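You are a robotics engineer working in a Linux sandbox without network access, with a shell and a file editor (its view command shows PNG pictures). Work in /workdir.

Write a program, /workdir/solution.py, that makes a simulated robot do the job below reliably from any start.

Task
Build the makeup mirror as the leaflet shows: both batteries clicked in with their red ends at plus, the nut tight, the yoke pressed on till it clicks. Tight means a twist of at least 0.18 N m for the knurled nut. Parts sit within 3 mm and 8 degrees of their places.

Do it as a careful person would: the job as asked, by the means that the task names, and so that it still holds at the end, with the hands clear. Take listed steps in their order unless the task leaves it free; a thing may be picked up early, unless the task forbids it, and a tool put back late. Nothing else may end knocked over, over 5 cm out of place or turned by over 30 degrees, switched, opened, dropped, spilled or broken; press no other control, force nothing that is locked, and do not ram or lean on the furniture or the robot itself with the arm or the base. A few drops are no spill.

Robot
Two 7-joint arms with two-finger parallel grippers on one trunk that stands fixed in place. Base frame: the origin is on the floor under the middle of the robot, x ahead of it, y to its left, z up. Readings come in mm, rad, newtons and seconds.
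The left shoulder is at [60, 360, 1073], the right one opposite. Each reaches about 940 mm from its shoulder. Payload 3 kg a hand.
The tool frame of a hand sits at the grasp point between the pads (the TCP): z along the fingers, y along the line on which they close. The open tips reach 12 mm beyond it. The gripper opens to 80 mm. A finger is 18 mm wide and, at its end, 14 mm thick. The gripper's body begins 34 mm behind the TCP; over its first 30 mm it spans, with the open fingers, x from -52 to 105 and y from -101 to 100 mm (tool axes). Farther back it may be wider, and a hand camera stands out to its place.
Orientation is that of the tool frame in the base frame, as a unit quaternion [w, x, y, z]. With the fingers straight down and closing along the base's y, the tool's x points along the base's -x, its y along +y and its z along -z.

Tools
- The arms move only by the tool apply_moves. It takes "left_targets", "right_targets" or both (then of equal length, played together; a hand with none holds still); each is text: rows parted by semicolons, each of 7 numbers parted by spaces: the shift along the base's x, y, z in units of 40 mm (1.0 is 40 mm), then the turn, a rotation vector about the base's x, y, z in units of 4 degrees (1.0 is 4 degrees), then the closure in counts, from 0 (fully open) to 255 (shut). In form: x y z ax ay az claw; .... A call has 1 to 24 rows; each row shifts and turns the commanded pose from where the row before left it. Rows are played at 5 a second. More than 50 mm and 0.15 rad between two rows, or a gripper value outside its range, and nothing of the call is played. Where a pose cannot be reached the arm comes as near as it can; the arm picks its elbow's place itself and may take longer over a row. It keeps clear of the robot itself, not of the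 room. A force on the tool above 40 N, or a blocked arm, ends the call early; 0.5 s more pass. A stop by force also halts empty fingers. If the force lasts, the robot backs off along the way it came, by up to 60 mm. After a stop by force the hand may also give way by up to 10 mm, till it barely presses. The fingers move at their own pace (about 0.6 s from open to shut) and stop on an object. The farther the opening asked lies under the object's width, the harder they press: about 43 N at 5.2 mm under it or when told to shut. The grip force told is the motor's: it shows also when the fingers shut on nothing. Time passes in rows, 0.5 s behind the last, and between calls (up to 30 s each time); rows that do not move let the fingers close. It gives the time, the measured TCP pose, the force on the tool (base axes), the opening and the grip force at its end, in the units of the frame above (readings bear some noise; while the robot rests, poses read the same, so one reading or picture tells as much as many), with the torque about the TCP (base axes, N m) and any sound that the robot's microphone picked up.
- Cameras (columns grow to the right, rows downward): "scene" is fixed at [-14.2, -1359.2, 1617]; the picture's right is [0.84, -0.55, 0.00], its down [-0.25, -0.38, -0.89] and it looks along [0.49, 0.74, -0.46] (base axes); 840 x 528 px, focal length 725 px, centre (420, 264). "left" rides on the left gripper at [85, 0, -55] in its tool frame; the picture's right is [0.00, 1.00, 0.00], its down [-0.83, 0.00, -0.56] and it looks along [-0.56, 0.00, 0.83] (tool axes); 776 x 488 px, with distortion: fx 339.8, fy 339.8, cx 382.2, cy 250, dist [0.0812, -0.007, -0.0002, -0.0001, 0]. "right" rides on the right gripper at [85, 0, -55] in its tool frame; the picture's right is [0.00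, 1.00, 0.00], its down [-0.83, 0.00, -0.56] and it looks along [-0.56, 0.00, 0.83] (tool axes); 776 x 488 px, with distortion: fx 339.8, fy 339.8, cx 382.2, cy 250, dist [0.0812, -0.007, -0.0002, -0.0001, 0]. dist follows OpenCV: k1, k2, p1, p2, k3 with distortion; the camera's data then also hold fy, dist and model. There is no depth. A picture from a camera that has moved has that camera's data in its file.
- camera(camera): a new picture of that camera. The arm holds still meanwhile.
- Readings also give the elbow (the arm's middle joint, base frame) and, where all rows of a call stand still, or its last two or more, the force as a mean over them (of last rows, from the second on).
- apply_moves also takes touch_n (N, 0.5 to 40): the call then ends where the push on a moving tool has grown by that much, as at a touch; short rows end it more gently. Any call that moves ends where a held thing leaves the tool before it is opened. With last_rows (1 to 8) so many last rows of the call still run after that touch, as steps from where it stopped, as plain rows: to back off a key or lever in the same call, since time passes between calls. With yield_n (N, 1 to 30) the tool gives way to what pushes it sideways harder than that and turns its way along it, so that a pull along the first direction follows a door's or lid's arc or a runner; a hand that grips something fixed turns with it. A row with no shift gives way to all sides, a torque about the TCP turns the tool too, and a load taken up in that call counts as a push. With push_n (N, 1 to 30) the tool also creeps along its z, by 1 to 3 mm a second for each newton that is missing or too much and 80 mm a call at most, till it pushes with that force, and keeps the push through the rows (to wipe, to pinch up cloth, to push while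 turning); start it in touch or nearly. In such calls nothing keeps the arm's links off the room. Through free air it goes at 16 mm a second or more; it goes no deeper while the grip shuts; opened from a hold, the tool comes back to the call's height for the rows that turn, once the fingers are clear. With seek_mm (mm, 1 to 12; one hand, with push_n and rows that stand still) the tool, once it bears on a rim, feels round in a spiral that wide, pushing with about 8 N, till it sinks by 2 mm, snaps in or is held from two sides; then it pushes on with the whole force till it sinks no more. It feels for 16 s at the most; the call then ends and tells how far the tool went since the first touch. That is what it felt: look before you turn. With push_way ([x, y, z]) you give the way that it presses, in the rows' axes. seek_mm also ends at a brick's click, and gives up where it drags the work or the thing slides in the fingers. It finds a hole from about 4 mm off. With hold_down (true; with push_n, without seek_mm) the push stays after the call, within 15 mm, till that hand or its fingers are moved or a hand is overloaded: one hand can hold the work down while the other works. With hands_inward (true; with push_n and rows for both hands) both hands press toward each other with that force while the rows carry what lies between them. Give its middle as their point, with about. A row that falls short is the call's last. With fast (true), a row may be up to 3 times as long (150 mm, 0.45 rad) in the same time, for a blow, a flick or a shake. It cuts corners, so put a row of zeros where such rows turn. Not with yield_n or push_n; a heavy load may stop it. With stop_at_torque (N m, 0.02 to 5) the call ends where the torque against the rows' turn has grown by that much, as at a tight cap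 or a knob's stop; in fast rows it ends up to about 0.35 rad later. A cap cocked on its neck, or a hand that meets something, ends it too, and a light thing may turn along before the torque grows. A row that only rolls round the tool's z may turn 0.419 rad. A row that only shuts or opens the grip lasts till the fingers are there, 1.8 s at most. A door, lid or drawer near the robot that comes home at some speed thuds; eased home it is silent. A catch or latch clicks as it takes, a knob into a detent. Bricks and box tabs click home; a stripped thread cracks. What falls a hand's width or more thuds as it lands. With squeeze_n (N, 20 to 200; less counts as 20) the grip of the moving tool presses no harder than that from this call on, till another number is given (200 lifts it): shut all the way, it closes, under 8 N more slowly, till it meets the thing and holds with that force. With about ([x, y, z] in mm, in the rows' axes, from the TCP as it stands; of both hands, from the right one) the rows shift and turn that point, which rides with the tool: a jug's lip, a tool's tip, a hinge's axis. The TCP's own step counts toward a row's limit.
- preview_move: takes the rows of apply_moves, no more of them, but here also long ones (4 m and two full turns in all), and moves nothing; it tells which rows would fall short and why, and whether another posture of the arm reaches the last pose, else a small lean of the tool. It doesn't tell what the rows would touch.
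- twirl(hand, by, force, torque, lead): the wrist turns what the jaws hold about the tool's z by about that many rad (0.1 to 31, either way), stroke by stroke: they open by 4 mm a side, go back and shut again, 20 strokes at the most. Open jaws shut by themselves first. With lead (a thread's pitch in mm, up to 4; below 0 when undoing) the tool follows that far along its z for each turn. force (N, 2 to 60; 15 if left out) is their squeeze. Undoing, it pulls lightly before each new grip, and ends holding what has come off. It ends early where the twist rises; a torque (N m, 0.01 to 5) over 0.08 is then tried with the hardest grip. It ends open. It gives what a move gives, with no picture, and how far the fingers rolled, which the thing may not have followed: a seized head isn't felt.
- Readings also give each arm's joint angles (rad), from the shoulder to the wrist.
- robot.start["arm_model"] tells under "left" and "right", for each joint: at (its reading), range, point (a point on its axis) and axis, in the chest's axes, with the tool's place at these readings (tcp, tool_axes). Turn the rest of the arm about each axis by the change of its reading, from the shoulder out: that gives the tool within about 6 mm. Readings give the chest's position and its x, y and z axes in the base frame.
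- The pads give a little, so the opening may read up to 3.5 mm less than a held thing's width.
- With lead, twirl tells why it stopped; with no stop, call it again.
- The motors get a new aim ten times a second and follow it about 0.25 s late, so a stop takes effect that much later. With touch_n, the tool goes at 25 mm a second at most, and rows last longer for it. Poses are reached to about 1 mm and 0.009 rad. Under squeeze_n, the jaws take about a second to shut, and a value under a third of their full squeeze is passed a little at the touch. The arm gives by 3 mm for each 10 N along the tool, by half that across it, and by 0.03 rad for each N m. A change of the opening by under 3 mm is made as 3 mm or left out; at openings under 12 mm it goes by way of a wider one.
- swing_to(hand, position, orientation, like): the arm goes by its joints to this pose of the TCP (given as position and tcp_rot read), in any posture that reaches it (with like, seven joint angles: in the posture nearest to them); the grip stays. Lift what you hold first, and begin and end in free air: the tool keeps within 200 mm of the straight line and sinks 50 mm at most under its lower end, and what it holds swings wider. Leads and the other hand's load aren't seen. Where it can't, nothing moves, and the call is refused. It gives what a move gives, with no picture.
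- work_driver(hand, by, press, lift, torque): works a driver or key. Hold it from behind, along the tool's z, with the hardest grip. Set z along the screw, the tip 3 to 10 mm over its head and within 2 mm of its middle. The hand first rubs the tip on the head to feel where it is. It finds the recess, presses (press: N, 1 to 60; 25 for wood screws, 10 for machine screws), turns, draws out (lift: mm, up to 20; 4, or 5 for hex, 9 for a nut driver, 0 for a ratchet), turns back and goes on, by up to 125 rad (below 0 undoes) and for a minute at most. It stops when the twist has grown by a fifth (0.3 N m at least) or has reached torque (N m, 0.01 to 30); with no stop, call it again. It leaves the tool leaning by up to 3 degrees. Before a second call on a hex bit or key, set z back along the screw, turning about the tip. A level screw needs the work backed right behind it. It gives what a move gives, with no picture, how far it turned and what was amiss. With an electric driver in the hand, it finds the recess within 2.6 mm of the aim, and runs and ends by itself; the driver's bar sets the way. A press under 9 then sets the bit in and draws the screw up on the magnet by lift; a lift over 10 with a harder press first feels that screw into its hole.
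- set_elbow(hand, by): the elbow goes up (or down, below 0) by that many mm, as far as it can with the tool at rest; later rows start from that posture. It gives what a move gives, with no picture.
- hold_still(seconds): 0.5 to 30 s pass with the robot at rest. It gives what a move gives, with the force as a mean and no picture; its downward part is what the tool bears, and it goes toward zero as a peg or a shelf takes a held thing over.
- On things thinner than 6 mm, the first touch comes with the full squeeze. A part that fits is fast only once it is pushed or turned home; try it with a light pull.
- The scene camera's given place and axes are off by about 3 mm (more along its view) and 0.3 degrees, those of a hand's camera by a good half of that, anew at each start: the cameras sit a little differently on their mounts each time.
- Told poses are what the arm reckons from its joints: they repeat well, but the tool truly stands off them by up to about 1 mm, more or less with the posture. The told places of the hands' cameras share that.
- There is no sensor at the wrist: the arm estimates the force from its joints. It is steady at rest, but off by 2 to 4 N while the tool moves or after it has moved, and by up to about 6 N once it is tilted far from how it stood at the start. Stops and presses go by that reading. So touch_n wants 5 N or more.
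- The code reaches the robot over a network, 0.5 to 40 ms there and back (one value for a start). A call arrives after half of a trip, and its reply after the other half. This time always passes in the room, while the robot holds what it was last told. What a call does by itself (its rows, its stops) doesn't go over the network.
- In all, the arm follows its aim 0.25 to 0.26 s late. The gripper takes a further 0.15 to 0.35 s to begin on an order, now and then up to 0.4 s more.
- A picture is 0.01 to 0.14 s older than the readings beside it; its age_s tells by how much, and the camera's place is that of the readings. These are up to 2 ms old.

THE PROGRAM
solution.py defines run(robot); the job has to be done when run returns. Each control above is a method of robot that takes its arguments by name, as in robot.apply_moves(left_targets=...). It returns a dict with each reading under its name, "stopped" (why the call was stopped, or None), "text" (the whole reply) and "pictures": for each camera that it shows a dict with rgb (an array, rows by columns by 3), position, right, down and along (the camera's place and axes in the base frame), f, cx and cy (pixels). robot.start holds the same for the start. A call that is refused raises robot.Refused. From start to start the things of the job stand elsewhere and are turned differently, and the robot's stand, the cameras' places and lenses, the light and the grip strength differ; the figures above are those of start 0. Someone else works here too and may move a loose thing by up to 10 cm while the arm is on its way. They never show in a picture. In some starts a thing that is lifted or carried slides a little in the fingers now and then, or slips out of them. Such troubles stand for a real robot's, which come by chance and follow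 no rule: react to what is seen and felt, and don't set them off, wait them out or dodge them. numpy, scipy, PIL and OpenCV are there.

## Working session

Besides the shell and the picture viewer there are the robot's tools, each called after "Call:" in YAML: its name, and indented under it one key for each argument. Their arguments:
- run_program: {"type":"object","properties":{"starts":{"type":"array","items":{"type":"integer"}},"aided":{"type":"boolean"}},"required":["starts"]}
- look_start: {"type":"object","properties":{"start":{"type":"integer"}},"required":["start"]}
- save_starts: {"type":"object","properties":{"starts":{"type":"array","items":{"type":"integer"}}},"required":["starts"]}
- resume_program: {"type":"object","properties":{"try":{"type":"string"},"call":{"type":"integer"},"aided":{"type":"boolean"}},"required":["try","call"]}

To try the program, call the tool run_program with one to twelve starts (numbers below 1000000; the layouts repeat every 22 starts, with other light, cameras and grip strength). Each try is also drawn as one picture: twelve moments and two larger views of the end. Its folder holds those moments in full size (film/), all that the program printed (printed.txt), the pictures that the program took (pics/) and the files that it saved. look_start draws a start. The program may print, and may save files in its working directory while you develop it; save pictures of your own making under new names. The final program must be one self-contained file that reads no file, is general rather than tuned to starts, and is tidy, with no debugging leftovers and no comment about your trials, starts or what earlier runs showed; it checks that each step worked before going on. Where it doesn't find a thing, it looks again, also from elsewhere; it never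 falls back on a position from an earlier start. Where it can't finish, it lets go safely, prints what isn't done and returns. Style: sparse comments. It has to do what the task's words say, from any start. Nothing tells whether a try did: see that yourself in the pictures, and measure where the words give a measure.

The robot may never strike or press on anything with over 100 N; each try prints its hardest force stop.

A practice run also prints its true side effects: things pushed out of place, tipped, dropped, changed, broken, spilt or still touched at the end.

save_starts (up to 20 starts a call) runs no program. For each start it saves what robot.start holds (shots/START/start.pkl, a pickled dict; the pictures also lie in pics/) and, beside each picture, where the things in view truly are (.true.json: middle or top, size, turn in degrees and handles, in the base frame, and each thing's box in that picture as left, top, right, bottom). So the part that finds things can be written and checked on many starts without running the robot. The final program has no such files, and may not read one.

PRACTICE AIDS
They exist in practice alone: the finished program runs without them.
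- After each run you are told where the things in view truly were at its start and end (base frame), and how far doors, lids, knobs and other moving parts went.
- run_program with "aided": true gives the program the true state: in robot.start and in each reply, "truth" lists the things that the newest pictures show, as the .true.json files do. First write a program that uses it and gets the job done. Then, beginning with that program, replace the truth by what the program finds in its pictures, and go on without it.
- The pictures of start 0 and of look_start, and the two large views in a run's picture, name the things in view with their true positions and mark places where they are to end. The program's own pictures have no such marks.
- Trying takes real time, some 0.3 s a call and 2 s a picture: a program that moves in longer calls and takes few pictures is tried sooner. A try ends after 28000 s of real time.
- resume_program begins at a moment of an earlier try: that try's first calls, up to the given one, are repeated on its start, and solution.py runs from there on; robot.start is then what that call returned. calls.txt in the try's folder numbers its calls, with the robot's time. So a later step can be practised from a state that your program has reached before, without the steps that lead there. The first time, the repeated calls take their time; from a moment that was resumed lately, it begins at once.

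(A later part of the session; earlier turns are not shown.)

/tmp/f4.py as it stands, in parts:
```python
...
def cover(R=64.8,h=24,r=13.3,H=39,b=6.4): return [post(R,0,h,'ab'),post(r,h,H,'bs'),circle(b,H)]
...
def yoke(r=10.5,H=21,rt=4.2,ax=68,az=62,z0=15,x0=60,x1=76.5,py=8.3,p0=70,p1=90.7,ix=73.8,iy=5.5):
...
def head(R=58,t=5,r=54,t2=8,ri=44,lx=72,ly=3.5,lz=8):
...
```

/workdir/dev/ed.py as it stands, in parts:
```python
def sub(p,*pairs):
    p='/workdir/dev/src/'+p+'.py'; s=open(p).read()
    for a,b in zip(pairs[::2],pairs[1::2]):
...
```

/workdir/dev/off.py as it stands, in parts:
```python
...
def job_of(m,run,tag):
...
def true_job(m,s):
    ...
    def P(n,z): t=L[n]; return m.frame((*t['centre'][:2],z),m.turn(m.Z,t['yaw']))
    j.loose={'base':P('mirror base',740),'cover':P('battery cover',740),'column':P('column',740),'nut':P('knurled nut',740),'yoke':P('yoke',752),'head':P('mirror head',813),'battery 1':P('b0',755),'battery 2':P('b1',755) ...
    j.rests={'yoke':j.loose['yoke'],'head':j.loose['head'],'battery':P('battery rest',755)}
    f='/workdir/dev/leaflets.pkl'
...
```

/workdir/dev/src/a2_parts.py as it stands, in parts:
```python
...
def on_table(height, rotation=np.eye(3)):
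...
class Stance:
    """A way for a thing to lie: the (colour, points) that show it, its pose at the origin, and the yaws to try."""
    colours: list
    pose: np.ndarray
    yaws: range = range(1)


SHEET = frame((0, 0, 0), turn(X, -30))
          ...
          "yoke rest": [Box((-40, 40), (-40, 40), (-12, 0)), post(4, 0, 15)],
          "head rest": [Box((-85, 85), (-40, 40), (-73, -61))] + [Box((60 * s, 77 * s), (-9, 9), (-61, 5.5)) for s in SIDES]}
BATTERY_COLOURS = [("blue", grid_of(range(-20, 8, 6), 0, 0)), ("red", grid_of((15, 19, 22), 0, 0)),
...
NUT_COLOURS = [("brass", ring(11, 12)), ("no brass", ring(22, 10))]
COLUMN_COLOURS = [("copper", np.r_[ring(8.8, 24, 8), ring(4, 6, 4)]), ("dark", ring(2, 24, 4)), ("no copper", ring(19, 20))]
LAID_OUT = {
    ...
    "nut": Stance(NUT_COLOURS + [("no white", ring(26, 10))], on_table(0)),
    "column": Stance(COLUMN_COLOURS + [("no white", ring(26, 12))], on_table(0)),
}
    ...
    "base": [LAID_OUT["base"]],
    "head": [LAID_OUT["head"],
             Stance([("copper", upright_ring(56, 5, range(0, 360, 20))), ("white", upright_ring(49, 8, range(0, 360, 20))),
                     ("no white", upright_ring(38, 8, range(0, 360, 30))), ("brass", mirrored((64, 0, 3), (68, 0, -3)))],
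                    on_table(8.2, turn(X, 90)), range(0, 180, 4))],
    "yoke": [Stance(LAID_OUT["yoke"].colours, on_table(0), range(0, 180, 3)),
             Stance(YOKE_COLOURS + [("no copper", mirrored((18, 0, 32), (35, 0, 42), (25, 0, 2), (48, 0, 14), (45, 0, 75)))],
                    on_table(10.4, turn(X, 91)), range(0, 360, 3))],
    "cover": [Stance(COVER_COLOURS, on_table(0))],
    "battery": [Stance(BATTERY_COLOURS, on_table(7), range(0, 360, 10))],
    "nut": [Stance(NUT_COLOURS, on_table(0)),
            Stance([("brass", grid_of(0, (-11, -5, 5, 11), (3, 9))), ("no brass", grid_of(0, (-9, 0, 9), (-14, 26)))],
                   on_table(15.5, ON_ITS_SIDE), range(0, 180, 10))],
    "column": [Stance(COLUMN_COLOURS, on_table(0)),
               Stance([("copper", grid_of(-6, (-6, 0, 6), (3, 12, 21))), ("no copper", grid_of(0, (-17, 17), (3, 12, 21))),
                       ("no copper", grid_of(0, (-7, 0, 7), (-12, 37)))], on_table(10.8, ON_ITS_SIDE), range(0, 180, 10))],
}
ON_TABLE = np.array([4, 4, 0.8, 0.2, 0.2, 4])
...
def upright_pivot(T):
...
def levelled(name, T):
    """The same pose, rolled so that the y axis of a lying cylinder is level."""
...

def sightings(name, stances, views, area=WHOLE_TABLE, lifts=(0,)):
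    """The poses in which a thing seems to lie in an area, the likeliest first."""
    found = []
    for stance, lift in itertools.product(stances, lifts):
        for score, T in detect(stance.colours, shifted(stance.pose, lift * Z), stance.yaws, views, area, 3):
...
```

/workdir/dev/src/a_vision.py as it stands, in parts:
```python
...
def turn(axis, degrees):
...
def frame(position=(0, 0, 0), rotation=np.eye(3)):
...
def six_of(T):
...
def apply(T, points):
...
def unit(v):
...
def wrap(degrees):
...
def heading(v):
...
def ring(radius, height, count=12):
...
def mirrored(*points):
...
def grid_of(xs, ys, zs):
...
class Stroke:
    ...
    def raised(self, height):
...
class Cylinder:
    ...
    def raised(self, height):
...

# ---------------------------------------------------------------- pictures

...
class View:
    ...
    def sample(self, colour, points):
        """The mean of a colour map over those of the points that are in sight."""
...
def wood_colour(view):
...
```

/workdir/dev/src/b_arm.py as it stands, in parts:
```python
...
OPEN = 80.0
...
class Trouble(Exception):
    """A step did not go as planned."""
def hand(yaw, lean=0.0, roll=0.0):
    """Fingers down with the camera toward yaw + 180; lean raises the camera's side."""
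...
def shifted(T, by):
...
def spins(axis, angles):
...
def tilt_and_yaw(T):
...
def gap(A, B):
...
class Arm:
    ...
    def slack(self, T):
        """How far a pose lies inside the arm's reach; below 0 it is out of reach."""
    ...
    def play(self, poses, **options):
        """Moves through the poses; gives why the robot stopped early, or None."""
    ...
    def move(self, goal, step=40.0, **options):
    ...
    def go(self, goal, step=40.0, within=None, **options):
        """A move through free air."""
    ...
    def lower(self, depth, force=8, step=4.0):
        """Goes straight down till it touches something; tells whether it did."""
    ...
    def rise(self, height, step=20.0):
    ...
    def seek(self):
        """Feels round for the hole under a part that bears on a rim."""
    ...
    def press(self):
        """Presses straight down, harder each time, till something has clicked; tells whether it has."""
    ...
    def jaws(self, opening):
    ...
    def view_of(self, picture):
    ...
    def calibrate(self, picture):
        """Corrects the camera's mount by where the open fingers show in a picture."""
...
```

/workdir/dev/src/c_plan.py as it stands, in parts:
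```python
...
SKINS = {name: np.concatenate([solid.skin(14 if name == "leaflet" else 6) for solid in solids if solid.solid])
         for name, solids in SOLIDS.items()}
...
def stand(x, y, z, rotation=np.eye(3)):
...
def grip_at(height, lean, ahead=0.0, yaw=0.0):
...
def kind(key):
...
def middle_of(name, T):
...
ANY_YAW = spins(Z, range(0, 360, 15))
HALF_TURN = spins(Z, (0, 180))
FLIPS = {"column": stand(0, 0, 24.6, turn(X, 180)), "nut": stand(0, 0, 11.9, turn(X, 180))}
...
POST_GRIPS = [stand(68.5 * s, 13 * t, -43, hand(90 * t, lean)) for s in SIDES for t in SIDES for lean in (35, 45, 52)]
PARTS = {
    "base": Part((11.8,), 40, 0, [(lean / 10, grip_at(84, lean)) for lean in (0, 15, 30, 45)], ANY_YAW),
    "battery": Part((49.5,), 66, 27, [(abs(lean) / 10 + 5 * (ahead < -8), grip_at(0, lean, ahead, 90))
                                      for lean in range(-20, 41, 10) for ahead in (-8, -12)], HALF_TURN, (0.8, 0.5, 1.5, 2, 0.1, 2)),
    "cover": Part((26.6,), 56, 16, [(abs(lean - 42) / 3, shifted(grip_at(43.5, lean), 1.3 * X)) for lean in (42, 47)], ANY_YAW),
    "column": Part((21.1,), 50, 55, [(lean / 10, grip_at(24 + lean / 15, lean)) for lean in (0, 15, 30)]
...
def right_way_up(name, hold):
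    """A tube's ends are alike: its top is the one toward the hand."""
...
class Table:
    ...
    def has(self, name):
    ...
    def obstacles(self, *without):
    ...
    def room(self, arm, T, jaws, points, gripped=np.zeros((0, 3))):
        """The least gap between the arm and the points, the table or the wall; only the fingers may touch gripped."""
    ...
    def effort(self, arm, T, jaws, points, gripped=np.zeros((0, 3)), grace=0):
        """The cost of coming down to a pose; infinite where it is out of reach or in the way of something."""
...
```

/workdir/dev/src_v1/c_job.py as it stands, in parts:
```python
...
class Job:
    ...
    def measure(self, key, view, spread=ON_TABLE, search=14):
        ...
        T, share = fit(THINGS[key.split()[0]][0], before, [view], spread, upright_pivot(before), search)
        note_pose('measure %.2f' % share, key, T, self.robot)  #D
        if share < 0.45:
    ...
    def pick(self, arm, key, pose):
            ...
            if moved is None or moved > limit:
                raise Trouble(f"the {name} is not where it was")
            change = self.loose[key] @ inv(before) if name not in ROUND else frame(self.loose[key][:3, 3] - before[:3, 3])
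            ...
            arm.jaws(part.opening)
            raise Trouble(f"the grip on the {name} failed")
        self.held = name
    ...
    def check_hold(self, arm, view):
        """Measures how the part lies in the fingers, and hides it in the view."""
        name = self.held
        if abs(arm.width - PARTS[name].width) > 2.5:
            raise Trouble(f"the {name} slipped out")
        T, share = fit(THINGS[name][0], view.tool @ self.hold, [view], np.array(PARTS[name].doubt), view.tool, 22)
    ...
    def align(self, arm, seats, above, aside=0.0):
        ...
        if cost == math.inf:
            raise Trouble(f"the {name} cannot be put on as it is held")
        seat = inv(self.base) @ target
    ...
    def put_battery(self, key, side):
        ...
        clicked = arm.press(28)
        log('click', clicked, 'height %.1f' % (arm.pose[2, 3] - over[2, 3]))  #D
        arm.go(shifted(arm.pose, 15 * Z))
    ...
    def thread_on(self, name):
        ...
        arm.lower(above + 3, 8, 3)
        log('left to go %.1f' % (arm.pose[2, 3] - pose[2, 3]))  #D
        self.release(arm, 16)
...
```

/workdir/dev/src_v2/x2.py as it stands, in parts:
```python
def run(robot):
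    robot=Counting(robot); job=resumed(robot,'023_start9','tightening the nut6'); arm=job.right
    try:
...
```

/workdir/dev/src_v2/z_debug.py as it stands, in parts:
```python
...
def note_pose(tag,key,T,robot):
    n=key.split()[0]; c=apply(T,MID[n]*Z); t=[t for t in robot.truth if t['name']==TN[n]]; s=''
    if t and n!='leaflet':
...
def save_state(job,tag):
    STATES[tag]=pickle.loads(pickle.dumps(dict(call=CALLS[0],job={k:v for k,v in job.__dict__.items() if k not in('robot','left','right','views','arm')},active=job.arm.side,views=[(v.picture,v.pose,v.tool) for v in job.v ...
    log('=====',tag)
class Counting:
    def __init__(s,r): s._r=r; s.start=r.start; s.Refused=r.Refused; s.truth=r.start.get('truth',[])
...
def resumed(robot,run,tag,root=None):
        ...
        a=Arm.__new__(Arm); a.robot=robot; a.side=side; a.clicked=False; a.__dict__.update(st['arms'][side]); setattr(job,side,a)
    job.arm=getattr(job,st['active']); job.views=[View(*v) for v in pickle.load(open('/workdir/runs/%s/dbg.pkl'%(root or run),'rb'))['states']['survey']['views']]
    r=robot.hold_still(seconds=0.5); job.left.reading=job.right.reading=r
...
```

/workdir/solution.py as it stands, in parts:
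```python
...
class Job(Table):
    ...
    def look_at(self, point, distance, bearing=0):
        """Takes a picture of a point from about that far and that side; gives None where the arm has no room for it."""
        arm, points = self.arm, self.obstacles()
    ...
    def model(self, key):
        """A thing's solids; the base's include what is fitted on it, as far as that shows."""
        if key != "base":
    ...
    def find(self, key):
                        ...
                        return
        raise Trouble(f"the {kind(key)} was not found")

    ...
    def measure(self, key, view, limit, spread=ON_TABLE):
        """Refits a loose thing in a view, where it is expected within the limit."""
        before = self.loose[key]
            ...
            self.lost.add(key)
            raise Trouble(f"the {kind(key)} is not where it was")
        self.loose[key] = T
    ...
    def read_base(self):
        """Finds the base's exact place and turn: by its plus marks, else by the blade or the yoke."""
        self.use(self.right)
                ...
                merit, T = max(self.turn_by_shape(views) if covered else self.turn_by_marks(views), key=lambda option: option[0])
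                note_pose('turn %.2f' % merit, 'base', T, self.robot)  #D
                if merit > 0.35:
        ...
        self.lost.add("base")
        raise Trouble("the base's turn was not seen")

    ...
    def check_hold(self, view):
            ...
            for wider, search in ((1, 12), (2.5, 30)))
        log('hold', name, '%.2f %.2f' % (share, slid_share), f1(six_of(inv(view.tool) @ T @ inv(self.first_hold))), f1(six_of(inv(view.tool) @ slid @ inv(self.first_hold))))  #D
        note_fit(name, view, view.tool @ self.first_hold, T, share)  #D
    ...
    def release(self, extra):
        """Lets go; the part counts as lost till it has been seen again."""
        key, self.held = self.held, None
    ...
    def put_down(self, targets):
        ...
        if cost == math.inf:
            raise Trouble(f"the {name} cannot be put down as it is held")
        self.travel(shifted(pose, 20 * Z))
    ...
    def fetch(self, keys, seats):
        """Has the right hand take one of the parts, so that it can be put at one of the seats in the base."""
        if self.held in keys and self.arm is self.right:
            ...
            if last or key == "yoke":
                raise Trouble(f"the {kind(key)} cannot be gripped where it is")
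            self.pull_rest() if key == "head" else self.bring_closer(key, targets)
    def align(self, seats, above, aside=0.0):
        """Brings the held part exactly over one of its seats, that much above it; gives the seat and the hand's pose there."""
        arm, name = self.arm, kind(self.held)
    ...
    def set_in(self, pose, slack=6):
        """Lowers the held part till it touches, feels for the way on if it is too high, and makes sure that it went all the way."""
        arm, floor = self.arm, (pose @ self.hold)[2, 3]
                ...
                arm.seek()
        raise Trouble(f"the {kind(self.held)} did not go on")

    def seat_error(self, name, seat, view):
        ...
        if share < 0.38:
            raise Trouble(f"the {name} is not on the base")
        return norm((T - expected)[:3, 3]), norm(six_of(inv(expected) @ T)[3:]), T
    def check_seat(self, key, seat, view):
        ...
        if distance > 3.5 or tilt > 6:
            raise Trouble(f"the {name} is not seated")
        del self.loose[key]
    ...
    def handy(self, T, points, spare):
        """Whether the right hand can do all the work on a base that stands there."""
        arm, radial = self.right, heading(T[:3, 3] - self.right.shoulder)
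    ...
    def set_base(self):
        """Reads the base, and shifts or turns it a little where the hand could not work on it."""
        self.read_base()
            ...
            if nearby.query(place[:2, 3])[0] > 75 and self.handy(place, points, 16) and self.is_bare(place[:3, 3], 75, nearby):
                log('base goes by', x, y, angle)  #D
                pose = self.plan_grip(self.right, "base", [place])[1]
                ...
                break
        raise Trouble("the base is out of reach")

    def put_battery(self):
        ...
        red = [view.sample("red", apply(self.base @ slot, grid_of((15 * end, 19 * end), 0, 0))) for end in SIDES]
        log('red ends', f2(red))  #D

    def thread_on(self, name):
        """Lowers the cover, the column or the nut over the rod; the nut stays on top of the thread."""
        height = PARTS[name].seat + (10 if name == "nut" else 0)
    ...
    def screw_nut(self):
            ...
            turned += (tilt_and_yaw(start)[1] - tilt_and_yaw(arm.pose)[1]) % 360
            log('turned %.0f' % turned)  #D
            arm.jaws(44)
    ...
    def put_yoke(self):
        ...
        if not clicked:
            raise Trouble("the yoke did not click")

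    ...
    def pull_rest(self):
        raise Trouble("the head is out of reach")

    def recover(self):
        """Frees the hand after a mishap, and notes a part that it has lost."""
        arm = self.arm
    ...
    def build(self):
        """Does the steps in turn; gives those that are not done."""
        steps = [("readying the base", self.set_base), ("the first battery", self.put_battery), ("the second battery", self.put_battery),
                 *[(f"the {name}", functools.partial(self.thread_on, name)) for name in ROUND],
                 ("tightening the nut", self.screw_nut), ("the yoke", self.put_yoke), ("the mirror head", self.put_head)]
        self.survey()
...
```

```bash
cd /workdir; cat > dev/src/d_job.py <<'E'


# ---------------------------------------------------------------- looking

LOOKOUTS = {"left": (150,), "right": (-130, -460)}
PARKED = {"left": stand(530, 150, 1380, hand(0)), "right": stand(500, -480, 1120, hand(0))}
BATTERIES = "battery 1", "battery 2"


class Watcher(Table):
    """Moves the cameras about and keeps track of the things."""

    def __init__(self, robot):
        super().__init__()
        self.robot = robot
        self.left, self.right = Arm(robot, "left"), Arm(robot, "right")
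        self.arm, self.lost = self.left, set()
        self.held = self.held_width = self.hold = self.first_hold = None

    def use(self, arm):
        if arm is not self.arm:
            self.park()
            self.arm = arm

    def park(self):
        self.arm.opening = OPEN
        self.travel(PARKED[self.arm.side])

    def travel(self, goal):
        load = apply(self.hold, SKINS[kind(self.held)]) if self.held else None
        poses = self.plan_way(self.arm, goal, load)
        poses = drop_test(self, poses)  #D
        stopped = poses and self.arm.play(poses)
        if stopped:
            raise Trouble(stopped)
        if max(gap(self.arm.pose, goal)) > 3:
            self.arm.go(goal)

    def survey(self):
        self.views = []
        for arm in (self.left, self.right):
            self.use(arm)
            pictures = [self.robot.start["pictures"][arm.side]]
            for y in LOOKOUTS[arm.side]:
                arm.go(stand(570, y, 1030, hand(0, 12)))
                pictures.insert(0, arm.look().picture)
            for picture in pictures[::-1]:
                if not arm.calibrated:
                    arm.calibrate(picture)
            self.views += [arm.view_of(picture) for picture in pictures]
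            arm.wood = wood_colour(arm.view_of(pictures[0]))
        self.find_wall()
        for name, stance in LAID_OUT.items():
            found = sightings(name, [stance], self.views)
            for i, key in enumerate(BATTERIES if name == "battery" else (name,)):
                if i < len(found):
                    self.note(key, found[i])
                elif name != "leaflet":
                    self.lost.add(key)
            if found and name in ("leaflet", "base", "head", "yoke"):
                for view in self.views:
                    view.cover.append((SOLIDS[name], found[0]))
        if not self.lost.intersection(BATTERIES):
            first, second = (self.loose[key] for key in BATTERIES)
            self.loose["battery rest"] = frame((first + second)[:3, 3] / 2, first[:3, :3])

    def note(self, key, T):
        on_rest = key in ("yoke", "head") and T[2, 2] > 0.99 and abs((T - LAID_OUT[key].pose)[2, 3]) < 5
        for each in (key, key + " rest") if on_rest else (key,):
            self.loose[each] = T
            self.lost.discard(each)
        note_pose('note', key, T, self.robot)  #D

    def look(self):
        view = self.arm.look()
        if self.held:
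            self.check_hold(view)
        return view

    def check_hold(self, view):
        """Measures how the part lies in the fingers, and hides it in the view."""
        name = kind(self.held)
        if abs(self.arm.width - self.held_width) > 3:
            raise Trouble(f"the {name} slipped out")
        (T, share), (slid, slid_share) = (
            fit(SOLIDS[name], view.tool @ self.first_hold, [view], wider * np.array(PARTS[name].doubt), view.tool, search)
            for wider, search in ((1, 12), (2.5, 30)))
        log('hold', name, '%.2f %.2f' % (share, slid_share), f1(six_of(inv(view.tool) @ T @ inv(self.first_hold))), f1(six_of(inv(view.tool) @ slid @ inv(self.first_hold))))  #D
        note_fit(name, view, view.tool @ self.first_hold, T, share)  #D
        if slid_share > share + 0.08:
            T, share = slid, slid_share
        if share > 0.3:
            self.hold = inv(view.tool) @ T
            if max(gap(self.hold, self.first_hold)) > 4:
                self.first_hold = self.hold
        note_pose('held', name, view.tool @ self.hold, self.robot)  #D
        view.cover.append((SOLIDS[name], view.tool @ self.hold))

    def look_at(self, point, distance, bearing=0, slanted=False):
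        """Takes a picture of a point from about that far and that side; gives None where the arm has no room for it."""
        arm, points = self.arm, self.obstacles()
        tries = [(1, 20), (1, 5), (1, -10), (1.3, 5), (1.3, -10), (1.3, -25), (1.8, -25)]
        for farther, lean in [(1, -5)] * slanted + tries:
            T = frame(rotation=hand(heading(point - arm.shoulder) + bearing, lean))
            T = shifted(T, point - apply(T @ arm.mount, farther * distance * np.array([0, -0.1, 1])))
            if arm.slack(T) > 10 and self.room(arm, T, [OPEN], points) > 25:
                arm.opening = OPEN
                self.travel(T)
                return self.look()
        return None

    def model(self, key):
        """A thing's solids; the base's include what is fitted on it, as far as that shows."""
        if key != "base":
            return SOLIDS[kind(key)]
        solids = BASE[:1] + ROD if self.has("cover") else BASE
        if self.has("cover") and not self.has("yoke"):
            solids = solids + BLADE
        return solids + [solid.raised(T[2, 3]) for name, T in self.fitted if name not in ("battery", "head") for solid in SOLIDS[name]]

    def find(self, key):
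        """Looks for a thing however it lies: first where it was, then all over the table, and from several sides."""
        self.use(self.right)
        name, stances, below = kind(key), FALLEN[kind(key)], 0
        if key == "base" and self.has("cover"):
            name, stances, below = "cover", [Stance(COVER_COLOURS, on_table(PARTS["cover"].seat))], PARTS["cover"].seat
        known = [(kind(other), T) for other, T in self.loose.items() if other not in self.lost]
        if "base" not in self.lost:
            known += [(other, self.base @ T) for other, T in self.fitted]
        spots = [(*self.loose[key][:2, 3], TABLE)] if key in self.loose else []
        spots += [(700, y, TABLE) for y in (-100, -450, 220)]
        for bearing, spot in itertools.product((0, 70, -70), np.array(spots)):
            views = [view for view in (self.look_at(spot, 330, bearing), self.look_at(spot, 330, bearing + 60, True)) if view]
            for view in views:
                view.cover += [(SOLIDS[other], T) for other, T in known if other in ("leaflet", "head", "yoke", "column", name)]
            for T in sightings(name, stances, views, [(v - 270, v + 270) for v in spot[:2]])[:3] if views else ():
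                if all(norm(middle_of(name, T) - middle_of(name, taken)) > 10 for other, taken in known if other == name):
                    if self.confirm(key, shifted(T, -below * Z), views, bearing - 60):
                        return
        raise Trouble(f"the {kind(key)} was not found")

    def confirm(self, key, T, views, bearing):
        """Takes a closer look at a sighting from another side, and notes its pose if it holds."""
        before, self.loose[key] = self.loose.get(key), T
        middle = middle_of(kind(key), T)
        close = self.look_at(middle, 220, bearing, True) or self.look_at(middle, 220)
        if close:
            flat, leaning = (fit(self.model(key), T, [close] + views, spread, frame(middle), 14) for spread in (ON_TABLE, ANYHOW))
            log('confirm %.2f %.2f' % (flat[1], leaning[1]))  #D
            T, share = leaning if leaning[1] > flat[1] + 0.03 and key in PARTS and key != "base" else flat
            note_fit(key, close, self.loose[key], T, share)  #D
            if share > 0.4:
                self.note(key, levelled(kind(key), T))
                return True
        del self.loose[key]
        if before is not None:
            self.loose[key] = before
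        return False

    def locate(self, keys):
        for key in self.lost.intersection(keys):
            self.find(key)

    def measure(self, key, view, limit, spread=ON_TABLE):
        """Refits a loose thing in a view, where it is expected within the limit."""
        before = self.loose[key]
        T, share = fit(self.model(key), before, [view], np.array(spread), upright_pivot(before), 14)
        note_fit(key, view, before, T, share, self.model(key))  #D
        note_pose('measure %.2f' % share, key, T, self.robot)  #D
        if share < 0.38 or norm(T[:3, 3] - before[:3, 3]) > limit:
            self.lost.add(key)
            raise Trouble(f"the {kind(key)} is not where it was")
        self.loose[key] = T

    def check_base(self, view):
        self.measure("base", view, 12, (2.5, 2.5, 1, 0.2, 0.2, 1.5))

    def turn_by_marks(self, views):
        T = fit(BASE[:2], self.base, views, ON_TABLE, search=14)[0]
        marks = grid_of((36, 38.7, 41.5), (-SLOT, SLOT), 16)
        return [(views[-1].sample("red", apply(T @ spin, marks)), T @ spin) for spin in spins(Z, range(0, 360, 2))]

    def turn_by_shape(self, views):
        shape = [solid.raised(PARTS["yoke"].seat) for solid in YOKE] if self.has("yoke") else BLADE
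        fits = [fit(shape, self.base @ spin, views, np.array([1, 1, 1, 0.1, 0.1, 8]), shifted(self.base, 108 * Z), 6)
                for spin in spins(Z, range(-90, 90, 10))]
        return [(share, frame(self.base[:3, 3], turn(Z, heading(T[:, 0])))) for T, share in fits]

    def read_base(self):
        """Finds the base's exact place and turn: by its plus marks, else by the blade or the yoke."""
        self.use(self.right)
        self.locate(["base"])
        covered, views = self.has("cover"), []
        height, distance = (150, 250) if self.has("yoke") else (108, 85) if covered else (20, 250)
        for bearing in (0, 70, 180, -70):
            view = self.look_at(apply(self.base, height * Z), distance, bearing)
            if view is None:
                continue
            views.append(view)
            if covered:
                self.check_base(view)
            if len(views) > covered:
                merit, T = max(self.turn_by_shape(views) if covered else self.turn_by_marks(views), key=lambda option: option[0])
                note_pose('turn %.2f' % merit, 'base', T, self.robot)  #D
                if merit > 0.35:
                    self.loose["base"] = T
                    return self.check_base(view)
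        self.lost.add("base")
        raise Trouble("the base's turn was not seen")

    def lies_on(self, key, seat, above=3.5):
        """Whether a loose part was last seen at a seat in the base, or up to that much above it."""
        if key not in self.loose or key in self.lost:
            return False
        name = kind(key)
        T = inv(self.base @ seat) @ self.loose[key]
        T = T @ FLIPS[name] if name in FLIPS and T[2, 2] < 0 else T
        axes = (0,) if name == "battery" else (2,) if name in ROUND else (0, 2)
        return norm(T[:2, 3]) < 6 and -4 < T[2, 3] < above and all(T[i, i] > math.cos(math.radians(7)) for i in axes)

    def check_seat(self, key, seat, view):
        """Makes sure by sight that a part which was let go is at its seat."""
        name = kind(key)
        if name != "cover":
            self.check_base(view)
        expected = self.base @ seat
        view.cover.append((ROD + BLADE, self.base))
        aside = 4 if name == "cover" else 1
        T, share = fit(SOLIDS[name], expected, [view], np.array([aside, aside, 3, 2, 2, 2]), search=14)
        note_fit(name, view, expected, T, share)  #D
        log('seat', name, '%.2f' % share, f1(six_of(inv(expected) @ T)))  #D
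        if share < 0.38:
            self.lost.add(key)
            raise Trouble(f"the {name} is not on the base")
        if name == "cover" and norm((T - expected)[:3, 3]) < 15:
            self.loose["base"] = shifted(self.base, (T - expected)[:3, 3] * (1, 1, 0))
        self.note(key, T)
        if not self.lies_on(key, seat):
            raise Trouble(f"the {name} is not seated")

    def count_in(self, key, seat):
        del self.loose[key]
        self.fitted.append((kind(key), seat))


# ---------------------------------------------------------------- handling

class Handler(Watcher):
    """Takes, carries and sets down the parts."""

    def follow(self, key, pose, view, limit):
        """Measures a thing anew, and moves a hand pose along with it."""
        before = self.loose[key]
        self.measure(key, view, limit)
        spun = turn(Z, 0 if key in ROUND and abs(before[2, 2]) > 0.99 else six_of(self.loose[key] @ inv(before))[5])
        return frame(spun @ (pose - before)[:3, 3] + (*self.loose[key][:2, 3], before[2, 3]), spun @ pose[:3, :3])

    def pick(self, key, pose):
        arm, name = self.arm, kind(key)
        part = PARTS[name]
        arm.opening = OPEN
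        self.travel(shifted(pose, 70 * Z))
        pose = self.follow(key, pose, arm.look(), 15)
        arm.go(shifted(pose, 22 * Z), step=20)
        pose = self.follow(key, pose, arm.look(), 4)
        arm.jaws(part.opening)
        self.lost.add(key)
        arm.go(pose, step=5, within=1.2, touch_n=10)
        width = arm.jaws(0)
        if not part.widths[0] - 2 < width < part.widths[-1] + 2:
            raise Trouble(f"the grip on the {name} failed")
        self.lost.discard(key)
        hold = right_way_up(name, inv(pose) @ self.loose.pop(key))
        if name == "yoke" and width > np.mean(part.widths):
            # The pads settle on the nearest flats of the hub.
            askew = wrap(2 * heading(hold[:, 0])) / 2
            hold = frame(rotation=turn(Z, math.copysign(11.25, askew) - askew)) @ hold
        self.held, self.held_width, self.hold, self.first_hold = key, width, hold, hold
        arm.rise(25, 10)

    def release(self, extra):
        """Lets go; the part counts as lost till it has been seen again."""
        key, self.held = self.held, None
        self.loose[key] = self.arm.pose @ self.hold
        self.lost.add(key)
        self.arm.jaws(min(OPEN, self.held_width + extra))
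        return key

    def set_in(self, pose, slack=6):
        """Lowers the held part till it touches, feels for the way on if it is too high, and makes sure that it went all the way."""
        arm, floor = self.arm, (pose @ self.hold)[2, 3]
        arm.clicked = False
        for seeks_left in (2, 1, 0):
            arm.lower(arm.pose[2, 3] - pose[2, 3] + 5, 8, 3)
            log('left to go %.1f' % (arm.pose[2, 3] - pose[2, 3]))  #D
            if arm.pose[2, 3] - pose[2, 3] < 2.5 and arm.width > self.held_width - 3:
                return
            self.look()
            if (arm.pose @ self.hold)[2, 3] < floor + slack:
                return
            if seeks_left:
                arm.seek()
        raise Trouble(f"the {kind(self.held)} did not go on")

    def put_down(self, targets):
        arm, name = self.arm, kind(self.held)
        self.look()
        cost, target, pose = self.plan_place(arm, name, self.hold, targets, self.obstacles(), 2)
        if cost == math.inf:
            raise Trouble(f"the {name} cannot be put down as it is held")
        self.travel(shifted(pose, 20 * Z))
        self.look()
        pose = target @ inv(self.hold)
        if name == "head":
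            self.set_in(pose)
        else:
            arm.go(shifted(pose, 16 * Z))
            arm.lower(arm.pose[2, 3] - pose[2, 3] + 2, 10 if name == "base" else 7, 3)
        key = self.release(18)
        arm.rise(45)
        arm.jaws(OPEN)
        self.loose[key] = levelled(name, target)
        self.measure(key, arm.look(), 15)
        self.lost.discard(key)

    def places(self, key, near):
        """Ways to lay a part on bare table, the nearest first; each is a list of poses that look alike."""
        name, taken = kind(key), []
        nearby, radius = cKDTree(self.obstacles(key)[:, :2]), max(50, norm(SKINS[name][:, :2], axis=1).max() + 20)
        alike = spins(X, range(-60, 61, 10)) if name == "battery" else HALF_TURN if name == "yoke" else ANY_YAW
        spots = grid_of(range(500, 821, 15), range(-520, 300, 15), 0)
        for spot in spots[np.argsort(norm((spots - near)[:, :2], axis=1))]:
            in_reach = norm((spot - self.right.shoulder)[:2]) < (830 if name == "cover" else 760)
            if in_reach and all(norm(spot - old) > 40 for old in taken) and self.is_bare(spot, radius, nearby):
                taken.append(spot)
                for stance in FALLEN[name]:
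                    for spin in spins(Z, range(0, 360, 45) if len(stance.yaws) > 1 else (0,)):
                        yield [shifted(spin @ stance.pose, spot) @ same for same in alike]

    def put_aside(self):
        """Lays the held part on the table, or the head back on its rest."""
        name, points = kind(self.held), self.obstacles()
        options = [[self.loose["head rest"] @ spin for spin in HALF_TURN]] if name == "head" else self.places(self.held, self.arm.pose[:3, 3])
        for places in itertools.islice(options, 200):
            if self.plan_place(self.arm, name, self.hold, places, points)[0] < 25:
                return self.put_down(places)
        raise Trouble(f"there is no place for the {name}")

    def plan_fetch(self, key, targets, T):
        if key == "yoke" and T[2, 2] < 0.8:
            return math.inf, None
        return self.plan_grip(self.right, key, targets, T)

    def bring_closer(self, key, targets):
        """Has either hand move a part to where, and lay it so that, the right one can take it well."""
        here = self.loose[key]
        for places in itertools.islice(self.places(key, here[:3, 3]), 160):
            if self.plan_fetch(key, targets, levelled(kind(key), places[0]))[0] < 25:
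                for arm in (self.right, self.left):
                    cost, pose = self.plan_grip(arm, key, places)
                    if cost < 40:
                        self.use(arm)
                        self.pick(key, pose)
                        return self.put_down(places)
        self.lost.add(key)
        raise Trouble(f"the {kind(key)} cannot be gripped where it is")

    def plan_slide(self, goal):
        """The cost and the grip on a post of the head's rest that is easiest for sliding it to the goal."""
        points, own = self.obstacles("head", "head rest"), np.r_[SKINS["head rest"], SKINS["head"]]
        return min(((sum(self.effort(self.right, T @ grip, [27], points, apply(T, own)) for T in (self.loose["head rest"], goal)), grip)
                    for grip in POST_GRIPS), key=lambda plan: plan[0])

    def slide_rest(self, goal):
        """Slides the head's rest over the table, with the head if that is on it."""
        self.use(self.right)
        arm, loaded = self.right, "head" in self.loose
        cost, grip = self.plan_slide(goal)
        if cost == math.inf:
            raise Trouble("the head's rest is out of reach")
        self.lost.update(["head"] * loaded)
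        back = stand(0, 0, -45)
        arm.opening = OPEN
        self.travel(self.loose["head rest"] @ grip @ back)
        self.measure("head rest", arm.look(), 15)
        self.lost.add("head rest")
        pose = frame((*self.loose["head rest"][:2, 3], LAID_OUT["head"].pose[2, 3]), turn(Z, heading(self.loose["head rest"][:, 0])))
        try:
            arm.opening = 27
            arm.go(pose @ grip @ stand(0, 0, -20), step=10, within=1.2)
            arm.go(pose @ grip, step=5, within=1.2, touch_n=10)
            if abs(arm.jaws(0) - 17) > 3:
                raise Trouble("the grip on the head's rest failed")
            arm.go(shifted(frame((*goal[:2, 3], pose[2, 3]), turn(Z, heading(goal[:, 0]))) @ grip, 0.5 * Z), step=8)
            self.loose["head rest"] = arm.pose @ inv(grip)
        finally:
            arm.jaws(27)
            arm.move(arm.pose @ back, 10)
        arm.jaws(OPEN)
        self.measure("head rest", arm.look(), 20)
        self.note("head" if loaded else "head rest", self.loose["head rest"])

    def pull_rest(self, targets):
        """Slides the head's rest toward the robot, no farther than the hand needs to take the head."""
        rest = self.loose["head rest"]
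        if self.rest_home is None:
            self.rest_home = rest
        nearby = cKDTree(self.obstacles("head", "head rest")[:, :2])
        inward = unit((self.right.shoulder - rest[:3, 3]) * (1, 1, 0))
        for distance, aside in itertools.product(range(30, 221, 15), (0, -25, 25, -50, 50)):
            goal = shifted(rest, distance * turn(Z, aside) @ inward)
            swept = np.concatenate([apply(shifted(rest, k * (goal - rest)[:3, 3]), SKINS["head rest"]) for k in (0.3, 0.65, 1)])
            if nearby.query(swept[:, :2])[0].min() > 12 and self.plan_slide(goal)[0] < math.inf:
                self.loose["head rest"] = goal
                cost = self.plan_fetch("head", targets, goal)[0]
                self.loose["head rest"] = rest
                if cost < 9:
                    log('rest goes by', distance, aside)  #D
                    return self.slide_rest(goal)
        raise Trouble("the head is out of reach")

    def fetch(self, keys, seats):
        """Has the right hand take one of the parts, so that it can be put at one of the seats in the base."""
        targets = [self.base @ seat for seat in seats]
        if self.held:
            if self.arm is self.right and self.plan_place(self.arm, kind(self.held), self.hold, targets, self.obstacles(), 2)[0] < math.inf:
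                if self.held != "yoke" or self.held_width > np.mean(PARTS["yoke"].widths):
                    return
            self.put_aside()
        self.locate(keys)
        for last in (False, True):
            cost, pose, key = min(((*self.plan_fetch(key, targets, self.loose[key]), key) for key in keys), key=lambda plan: plan[0])
            if pose is not None:
                self.use(self.right)
                return self.pick(key, pose)
            if last:
                raise Trouble(f"the {kind(key)} cannot be gripped where it is")
            if key != "head":
                self.bring_closer(key, targets)
            elif self.loose["head"][2, 2] > 0.99:
                self.pull_rest(targets)

    def align(self, seats, above, aside=0.0):
        """Brings the held part exactly over one of its seats, that much above it; gives the seat and the hand's pose there."""
        arm, name = self.arm, kind(self.held)
        self.look()
        cost, target, pose = self.plan_place(arm, name, self.hold, [self.base @ seat for seat in seats], self.obstacles(), 2)
        if cost == math.inf:
            raise Trouble(f"the {name} cannot be put on as it is held")
        seat, off = inv(self.base) @ target, (arm.pose @ self.hold - target)[:3, 3]
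        if name in ROUND and norm(off[:2]) < 5 and off[2] < above - 8:
            return seat, shifted(arm.pose, -off[2] * Z)
        for _ in range(3):
            self.travel(shifted(pose, (above + 22) * Z - aside * unit(pose[:3, 0] * (1, 1, 0))))
            self.check_base(self.look())
            before, pose = pose, self.base @ seat @ inv(self.hold)
            if max(gap(before, pose)) < 5:
                break
        arm.go(shifted(pose, (above + 22) * Z), step=20)
        arm.go(shifted(pose, (above + 8) * Z), step=20, touch_n=10)
        arm.go(shifted(pose, above * Z), step=20, within=1.0, touch_n=10)
        return seat, pose

    def press_home(self, over):
        """Presses with the shut fingertips, which touch the part at that pose; tells whether it clicked."""
        arm = self.right
        if norm((arm.pose - over)[:3, 3]) > 25:
            arm.opening = 40
            self.travel(shifted(over, 30 * Z))
        else:
            arm.rise(max(10, over[2, 3] - arm.pose[2, 3] + 5))
        arm.go(shifted(over, 11 * Z), within=1)
        arm.jaws(0)
        arm.lower(14, 6, 2)
        arm.press()
        log('click', arm.clicked, 'height %.1f' % (arm.pose[2, 3] - over[2, 3]))  #D
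        arm.rise(15)
        return arm.clicked

    def recover(self):
        """Frees the hand after a mishap, and notes a part that it has lost."""
        arm = self.arm
        arm.reading = self.robot.hold_still(seconds=1.0)
        if self.held and abs(arm.width - self.held_width) > 3:
            key = self.release(0)
            self.loose[key] = frame((*self.loose[key][:2, 3], TABLE))
        if not self.held:
            arm.jaws(min(OPEN, arm.width + 14))
        if arm.pose[2, 3] < TABLE + 260:
            arm.move(shifted(arm.pose, (10 if self.held in ROUND else 30) * Z), 10)

    def let_go(self):
        """Empties the hand: onto a free place if it can, else onto whatever is below."""
        try:
            self.put_aside()
        except Trouble:
            self.recover()
        if self.held:
            self.arm.lower(self.arm.pose[2, 3] - TABLE, 7)
            self.release(18)
            self.arm.rise(45)


# ---------------------------------------------------------------- the steps

PITCH = 1.75
TWIST = 0.32


class Job(Handler):
    def __init__(self, robot):
        super().__init__(robot)
        self.rest_home = None

    def handy(self, T, points, spare):
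        """Whether the right hand can do all the work on a base that stands there."""
        arm, radial = self.right, heading(T[:3, 3] - self.right.shoulder)
        poses = [stand(*T[:2, 3], TABLE + height, hand(radial)) for height in (90, 270)]
        if not self.has("cover"):
            poses += [T @ stand(0, side * SLOT, height) @ grip_at(0, 10, -8, 90 * side) for side in SIDES for height in (38, 90)]
        if min(map(arm.slack, poses)) < spare:
            return False
        poses += [stand(*T[:2, 3], TABLE + 94, hand(radial + yaw)) for yaw in range(-100, 201, 30)]
        return all(self.room(arm, pose, [60], points) > spare for pose in poses)

    def set_base(self):
        """Reads the base, and shifts or turns it a little where the hand could not work on it."""
        if self.held:
            self.put_aside()
        self.read_base()
        points, base = self.obstacles("base"), self.base
        if self.handy(base, points, 3) or self.has("cover"):
            return
        nearby = cKDTree(points[:, :2])
        for x, y, angle in sorted(grid_of(range(-160, 161, 10), range(-160, 161, 10), range(-45, 46, 5)), key=lambda v: norm(v * (1, 1, 1.5))):
            place = frame(base[:3, 3] + (x, y, 0), turn(Z, angle) @ base[:3, :3])
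            if nearby.query(place[:2, 3])[0] > 75 and self.handy(place, points, 16) and self.is_bare(place[:3, 3], 75, nearby):
                log('base goes by', x, y, angle)  #D
                pose = self.plan_grip(self.right, "base", [place])[1]
                if pose is not None:
                    self.pick("base", pose)
                    self.put_down([place])
                    return self.read_base()
                break
        raise Trouble("the base is out of reach")

    def put_battery(self):
        arm, keys = self.right, [key for key in BATTERIES if key in self.loose or key in self.lost or key == self.held]
        taken = [T[1, 3] for name, T in self.fitted if name == "battery"]
        slots = [stand(0, y, PARTS["battery"].seat) for y in (-SLOT, SLOT) if y not in taken]
        if not self.held:
            self.locate(keys)
        key, slot = next(((key, slot) for key in keys for slot in slots if self.lies_on(key, slot, 9)), (None, None))
        arm.clicked = False
        if key is None:
            seats = [shifted(slot, 11 * Z) @ spin for slot in slots for spin in spins(X, range(-60, 61, 5))]
            self.fetch(keys, seats)
            slot = stand(0, self.align(seats, 5)[0][1, 3].round(), PARTS["battery"].seat)
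            arm.lower(14, 6, 2)
            key = self.release(8)
        self.press_home(self.base @ slot @ grip_at(7, 10, -12, math.copysign(90, slot[1, 3])))
        arm.opening = OPEN
        arm.rise(50)
        view = arm.look()
        self.check_seat(key, slot, view)
        minus, plus = (view.sample("red", apply(self.base @ slot, grid_of((15 * end, 19 * end), 0, 0))) for end in SIDES)
        log('red ends', f2((minus, plus)))  #D
        if minus > plus + 0.3:
            self.lost.add(key)
            raise Trouble("the battery lies the wrong way round")
        self.count_in(key, slot)

    def thread_on(self, name):
        """Lowers the cover, the column or the nut over the rod; the nut stays on top of the thread."""
        arm, height = self.right, PARTS[name].seat + (10 if name == "nut" else 0)
        seat = stand(0, 0, height)
        self.locate([name])
        if not self.lies_on(name, seat):
            seats = [seat @ spin for spin in ANY_YAW]
            self.fetch([name], seats)
            self.set_in(self.align(seats, 113 - height, 110 if name == "cover" else 0)[1])
            self.release(18)
            arm.rise(124 - height)
            arm.jaws(OPEN)
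        self.check_seat(name, seat, arm.look())
        self.count_in(name, seat)

    def stroke_nut(self, yaw, firmly):
        """Turns the nut by one stroke of the wrist; gives the angle and whether the twist stopped it."""
        arm, nut = self.right, self.fitted[-1][1]
        arm.spin((yaw - tilt_and_yaw(arm.pose)[1] + 20) % 360 - 20)
        arm.go(stand(*self.base[:2, 3], TABLE + nut[2, 3] + 14, hand(yaw)), within=1)
        if abs(arm.jaws(0) - PARTS["nut"].widths[0]) > 2.5:
            raise Trouble("the grip on the nut failed")
        start = tilt_and_yaw(arm.pose)[1]
        stopped = arm.spin(-280, 5, stop_at_torque=TWIST, push_n=20, push_way=[0, 0, -1]) if firmly else arm.spin(-280)
        angle = (start - tilt_and_yaw(arm.pose)[1] + 20) % 360 - 20
        nut[2, 3] = max(PARTS["nut"].seat, nut[2, 3] - PITCH * angle / 360)
        arm.jaws(44)
        log('turned %.0f' % angle, 'to %.1f' % nut[2, 3])  #D
        if stopped and "torque" not in stopped:
            raise Trouble(stopped)
        return angle, bool(stopped)

    def screw_nut(self):
        """Runs the nut down, then turns it, with the base pressed down, till the twist stops two strokes running."""
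        arm, nut, seat = self.right, self.fitted[-1][1], PARTS["nut"].seat
        yaw = heading(self.base[:3, 3] - arm.shoulder) - arm.roll_range[0] - 20
        arm.opening = 44
        self.travel(stand(*self.base[:2, 3], TABLE + 140, hand(yaw)))
        self.check_base(arm.look())
        note_nut(self)  #D
        while nut[2, 3] > seat + 2.4:
            self.stroke_nut(yaw, False)
        stopped = tight = False
        for _ in range(7):
            stopped_before, (angle, stopped) = stopped, self.stroke_nut(yaw, True)
            tight = stopped_before and stopped and angle < 45
            if tight:
                break
        arm.rise(45)
        arm.jaws(OPEN)
        view = arm.look()
        note_nut(self)  #D
        self.check_base(view)
        fits = [fit(NUT, self.base @ stand(0, 0, seat + up), [view], np.array([0.5, 0.5, 3, 0.5, 0.5, 0.1])) for up in (0, 5, 10)]
        height = (inv(self.base) @ max(fits, key=lambda option: option[1])[0])[2, 3]
        log('nut height %.1f' % height, 'tight', tight)  #D
        if height > seat + 3:
            nut[2, 3] = height
        if height > seat + 3 or not tight:
            raise Trouble("the nut is not tight")

    def put_yoke(self):
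        arm, seats = self.right, [shifted(spin, PARTS["yoke"].seat * Z) for spin in HALF_TURN]
        if not self.held:
            self.locate(["yoke"])
        seat = next((seat for seat in seats if self.lies_on("yoke", seat, 6)), None)
        if seat is None:
            arm.clicked = False
            self.fetch(["yoke"], seats)
            seat, pose = self.align(seats, 19)
            self.set_in(pose)
            self.release(18)
            self.loose["base"] = shifted(self.base, (arm.pose - pose)[:3, 3] * (0.5, 0.5, 0))
        overs = [self.base @ seat @ grip_at(32.5, 0, yaw=yaw) for yaw in (-21, 21, 159, 201)]
        clicked = self.press_home(min((over for over in overs if arm.slack(over) > -10), key=lambda over: gap(over, arm.pose)[1], default=overs[0]))
        arm.rise(70)
        arm.jaws(OPEN)
        self.check_seat("yoke", seat, arm.look())
        if not clicked:
            raise Trouble("the yoke did not click")
        self.count_in("yoke", seat)

    def put_head(self):
        arm, seats = self.right, [shifted(spin, PARTS["head"].seat * Z) for spin in HALF_TURN]
        self.locate(["head"])
        seat = next((seat for seat in seats if self.lies_on("head", seat)), None)
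        if seat is None:
            self.fetch(["head"], seats)
            seat, pose = self.align(seats, 20)
            self.set_in(pose, 4)
            self.release(30)
            arm.rise(45)
            arm.jaws(OPEN)
        self.check_seat("head", seat, arm.look())
        self.count_in("head", seat)

    def put_rest_back(self):
        if self.rest_home is not None:
            self.locate(["head rest"])
            if self.loose["head rest"][:3, 0] @ self.rest_home[:3, 0] < 0:
                self.rest_home = self.rest_home @ HALF_TURN[1]
            self.slide_rest(self.rest_home)
            distance, angle = gap(self.loose["head rest"], self.rest_home)
            if distance > 25 or angle > 15:
                raise Trouble("the head's rest is not back in its place")

    def attempt(self, title, step):
        """Tries a step till it works, freeing the hand and looking again after each mishap."""
        for _ in range(8):
            try:
                if "base" in self.lost and step != self.set_base:
                    self.set_base()
                step()
                return True
            except (Trouble, self.robot.Refused) as trouble:
                print(f"{title}: {str(trouble)[:70]}")
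                log('TROUBLE', title, trouble)  #D
                self.recover()
        return False

    def steps(self):
        return [("looking over the table", self.survey), ("readying the base", self.set_base),
                ("the first battery", self.put_battery), ("the second battery", self.put_battery),
                *[(f"the {name}", functools.partial(self.thread_on, name)) for name in ROUND],
                ("tightening the nut", self.screw_nut), ("reading the blade", self.read_base), ("the yoke", self.put_yoke),
                ("the mirror head", self.put_head), ("putting the head's rest back", self.put_rest_back)]


def work(job, steps):
    try:
        while steps and job.attempt(*steps[0]):
            save_state(job, steps[0][0])  #D
            steps.pop(0)
    except Exception as error:
        print(f"{steps[0][0]}: {error!r}")
        log(traceback.format_exc())  #D
    if steps:
        save_state(job, 'gave up')  #D
        print("Not done:", ", ".join(title for title, _ in steps))
    else:
        print("The mirror is built.")
    if job.held:
        job.attempt("letting go", job.let_go)
    job.attempt("clearing the hand", job.park)
E
cat > dev/src/x1.py <<'E'

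def run(robot):
    robot=Counting(robot); job=Job(robot); t=_time.time()
    try: work(job, job.steps())
    except Exception: log(traceback.format_exc()); print(traceback.format_exc()[-400:])
    log('real time %.0f'%(_time.time()-t)); dump()
E
cat > /tmp/e.py <<'E'
import sys; sys.path.insert(0,'/workdir/dev')
from ed import *
sub('a2_parts','''its pose at the origin, and the yaws to try."""''','''its pose at the origin, and the yaws and
    heights to try."""''','    yaws: range = range(1)\n','    yaws: range = range(1)\n    lifts: tuple = (0,)\n',
'''area=WHOLE_TABLE, lifts=(0,)):''','area=WHOLE_TABLE):',
'for stance, lift in itertools.product(stances, lifts):','for stance, lift in [(stance, lift) for stance in stances for lift in stance.lifts]:',
'''    "head": [LAID_OUT["head"],
''','''    "head": [Stance(LAID_OUT["head"].colours, on_table(73), range(0, 360, 5), (0, 106)),
''','range(0, 180, 4))],','range(0, 180, 4), (0, 12))],',
'on_table(0), range(0, 180, 3)),','on_table(0), range(0, 180, 3), (0, 12, 94)),',
'range(0, 360, 3))],','range(0, 360, 3), (0, 12))],',
'[Stance(COVER_COLOURS, on_table(0))],','[Stance(COVER_COLOURS, on_table(0), lifts=(0, 16))],',
'on_table(7), range(0, 360, 10))],','on_table(7), range(0, 360, 10), (0, 8, 16, 24))],',
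'[Stance(NUT_COLOURS, on_table(0)),','[Stance(NUT_COLOURS, on_table(0), lifts=(0, 12, 40, 90)),',
'[Stance(COLUMN_COLOURS, on_table(0)),','[Stance(COLUMN_COLOURS + [("no copper", ring(2, 24, 4))], on_table(0), lifts=(0, 12, 40, 55)),',
'''on_table(10.8, ON_ITS_SIDE), range(0, 180, 10))],
''','''on_table(10.8, ON_ITS_SIDE), range(0, 180, 10), (0, 12, 40))],
    "head rest": [Stance([("no wood", mirrored((78, 33, -61), (40, 33, -61), (0, 33, -61), (30, 0, -61))),
                          ("wood", mirrored((95, 25, -73), (60, 50, -73), (0, 50, -73)))], on_table(73), range(0, 180, 3))],
''','''ring(4, 6, 4)]), ("dark", ring(2, 24, 4)), ("no copper", ring(19, 20))]''','''ring(4, 6, 4)]), ("no copper", ring(19, 20))]''',
'''COLUMN_COLOURS + [("no white", ring(26, 12))]''','''COLUMN_COLOURS + [("dark", ring(2, 24, 4)), ("no white", ring(26, 12))]''')
sub('z_debug',"if tag=='survey' else None","if tag.startswith('looking') else None",
"['states']['survey']['views']]","['states'].get('survey') or 0]" if 0 else "['states']['looking over the table']['views']]",
"    n=key.split()[0]; c=","    if 'rest' in key: return log(tag,key,f1(T[:3,3]),'%.1f'%heading(T[:,0]),[(t['centre'],t['yaw'],t['tilt']) for t in robot.truth if t['name']=='mirror rest'])\n    n=key.split()[0]; c=",
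"class Counting:",'''def note_nut(job):
    y={t['name']:t['yaw'] for t in job.robot.truth}
    if 'knurled nut' in y and 'mirror base' in y: log('nut rel %.0f'%((y['mirror base']-y['knurled nut'])%360),'base',y['mirror base'])
DROPS={}
def drop_test(job,poses):
    n=job.held and kind(job.held)
    if DROPS.get(n) and len(poses)>6:
        k=max(1,round(DROPS[n].pop(0)*len(poses))); arm=job.arm; arm.play(poses[:k]); arm.jaws(min(80,arm.width+12)); arm.jaws(0); log('DROPPED',n,f1(arm.pose[:3,3])); raise Trouble('dropped on purpose')
    return poses
class Counting:''')
E
python3 /tmp/e.py; dev/mk; cat > /tmp/t.py <<'E'
import sys,time; sys.path.insert(0,'/workdir/dev')
import off,pickle,numpy as np
m=off.load()
for s in (0,5,6):
    j=off.job_of(m,'025_start%d'%s,'the yoke7'); j.arm=j.right; t=time.time()
    j.slide_rest=lambda goal: print('slide',m.f1(goal[:3,3]),j.plan_slide(goal)[0],m.f1(j.plan_slide(goal)[1][:3,3]),m.tilt_and_yaw(j.loose['head rest']@j.plan_slide(goal)[1]),j.right.slack(j.loose['head rest']@j.plan_slide(goal)[1]))
    j.pull_rest([j.base@m.shifted(x,179*m.Z) for x in m.HALF_TURN]); print(time.time()-t)
E
python3 /tmp/t.py 2>&1 | grep -v "inf False"
```

```text
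1667 lines
plan right head 8.7 yaw -77 tilt 40
rest goes by 30 0
slide (883.1 -514.2 813.4) 2.586890920268108 (-68.5 -13.0 -43.0) (array([ 0.19934787, -0.88562442,  0.        ]), -167.3456016096486) 23.221730913805192
0.7223711013793945
Traceback (most recent call last):
  File "/tmp/t.py", line 7, in <module>
    j.pull_rest([j.base@m.shifted(x,179*m.Z) for x in m.HALF_TURN]); print(time.time()-t)
    ~~~~~~~~~~~^^^^^^^^^^^^^^^^^^^^^^^^^^^^^^^^^^^^^^^^^^^^^^^^^^^^
  File "/workdir/solution.py", line 1309, in pull_rest
    raise Trouble("the head is out of reach")
sol.Trouble: the head is out of reach
```

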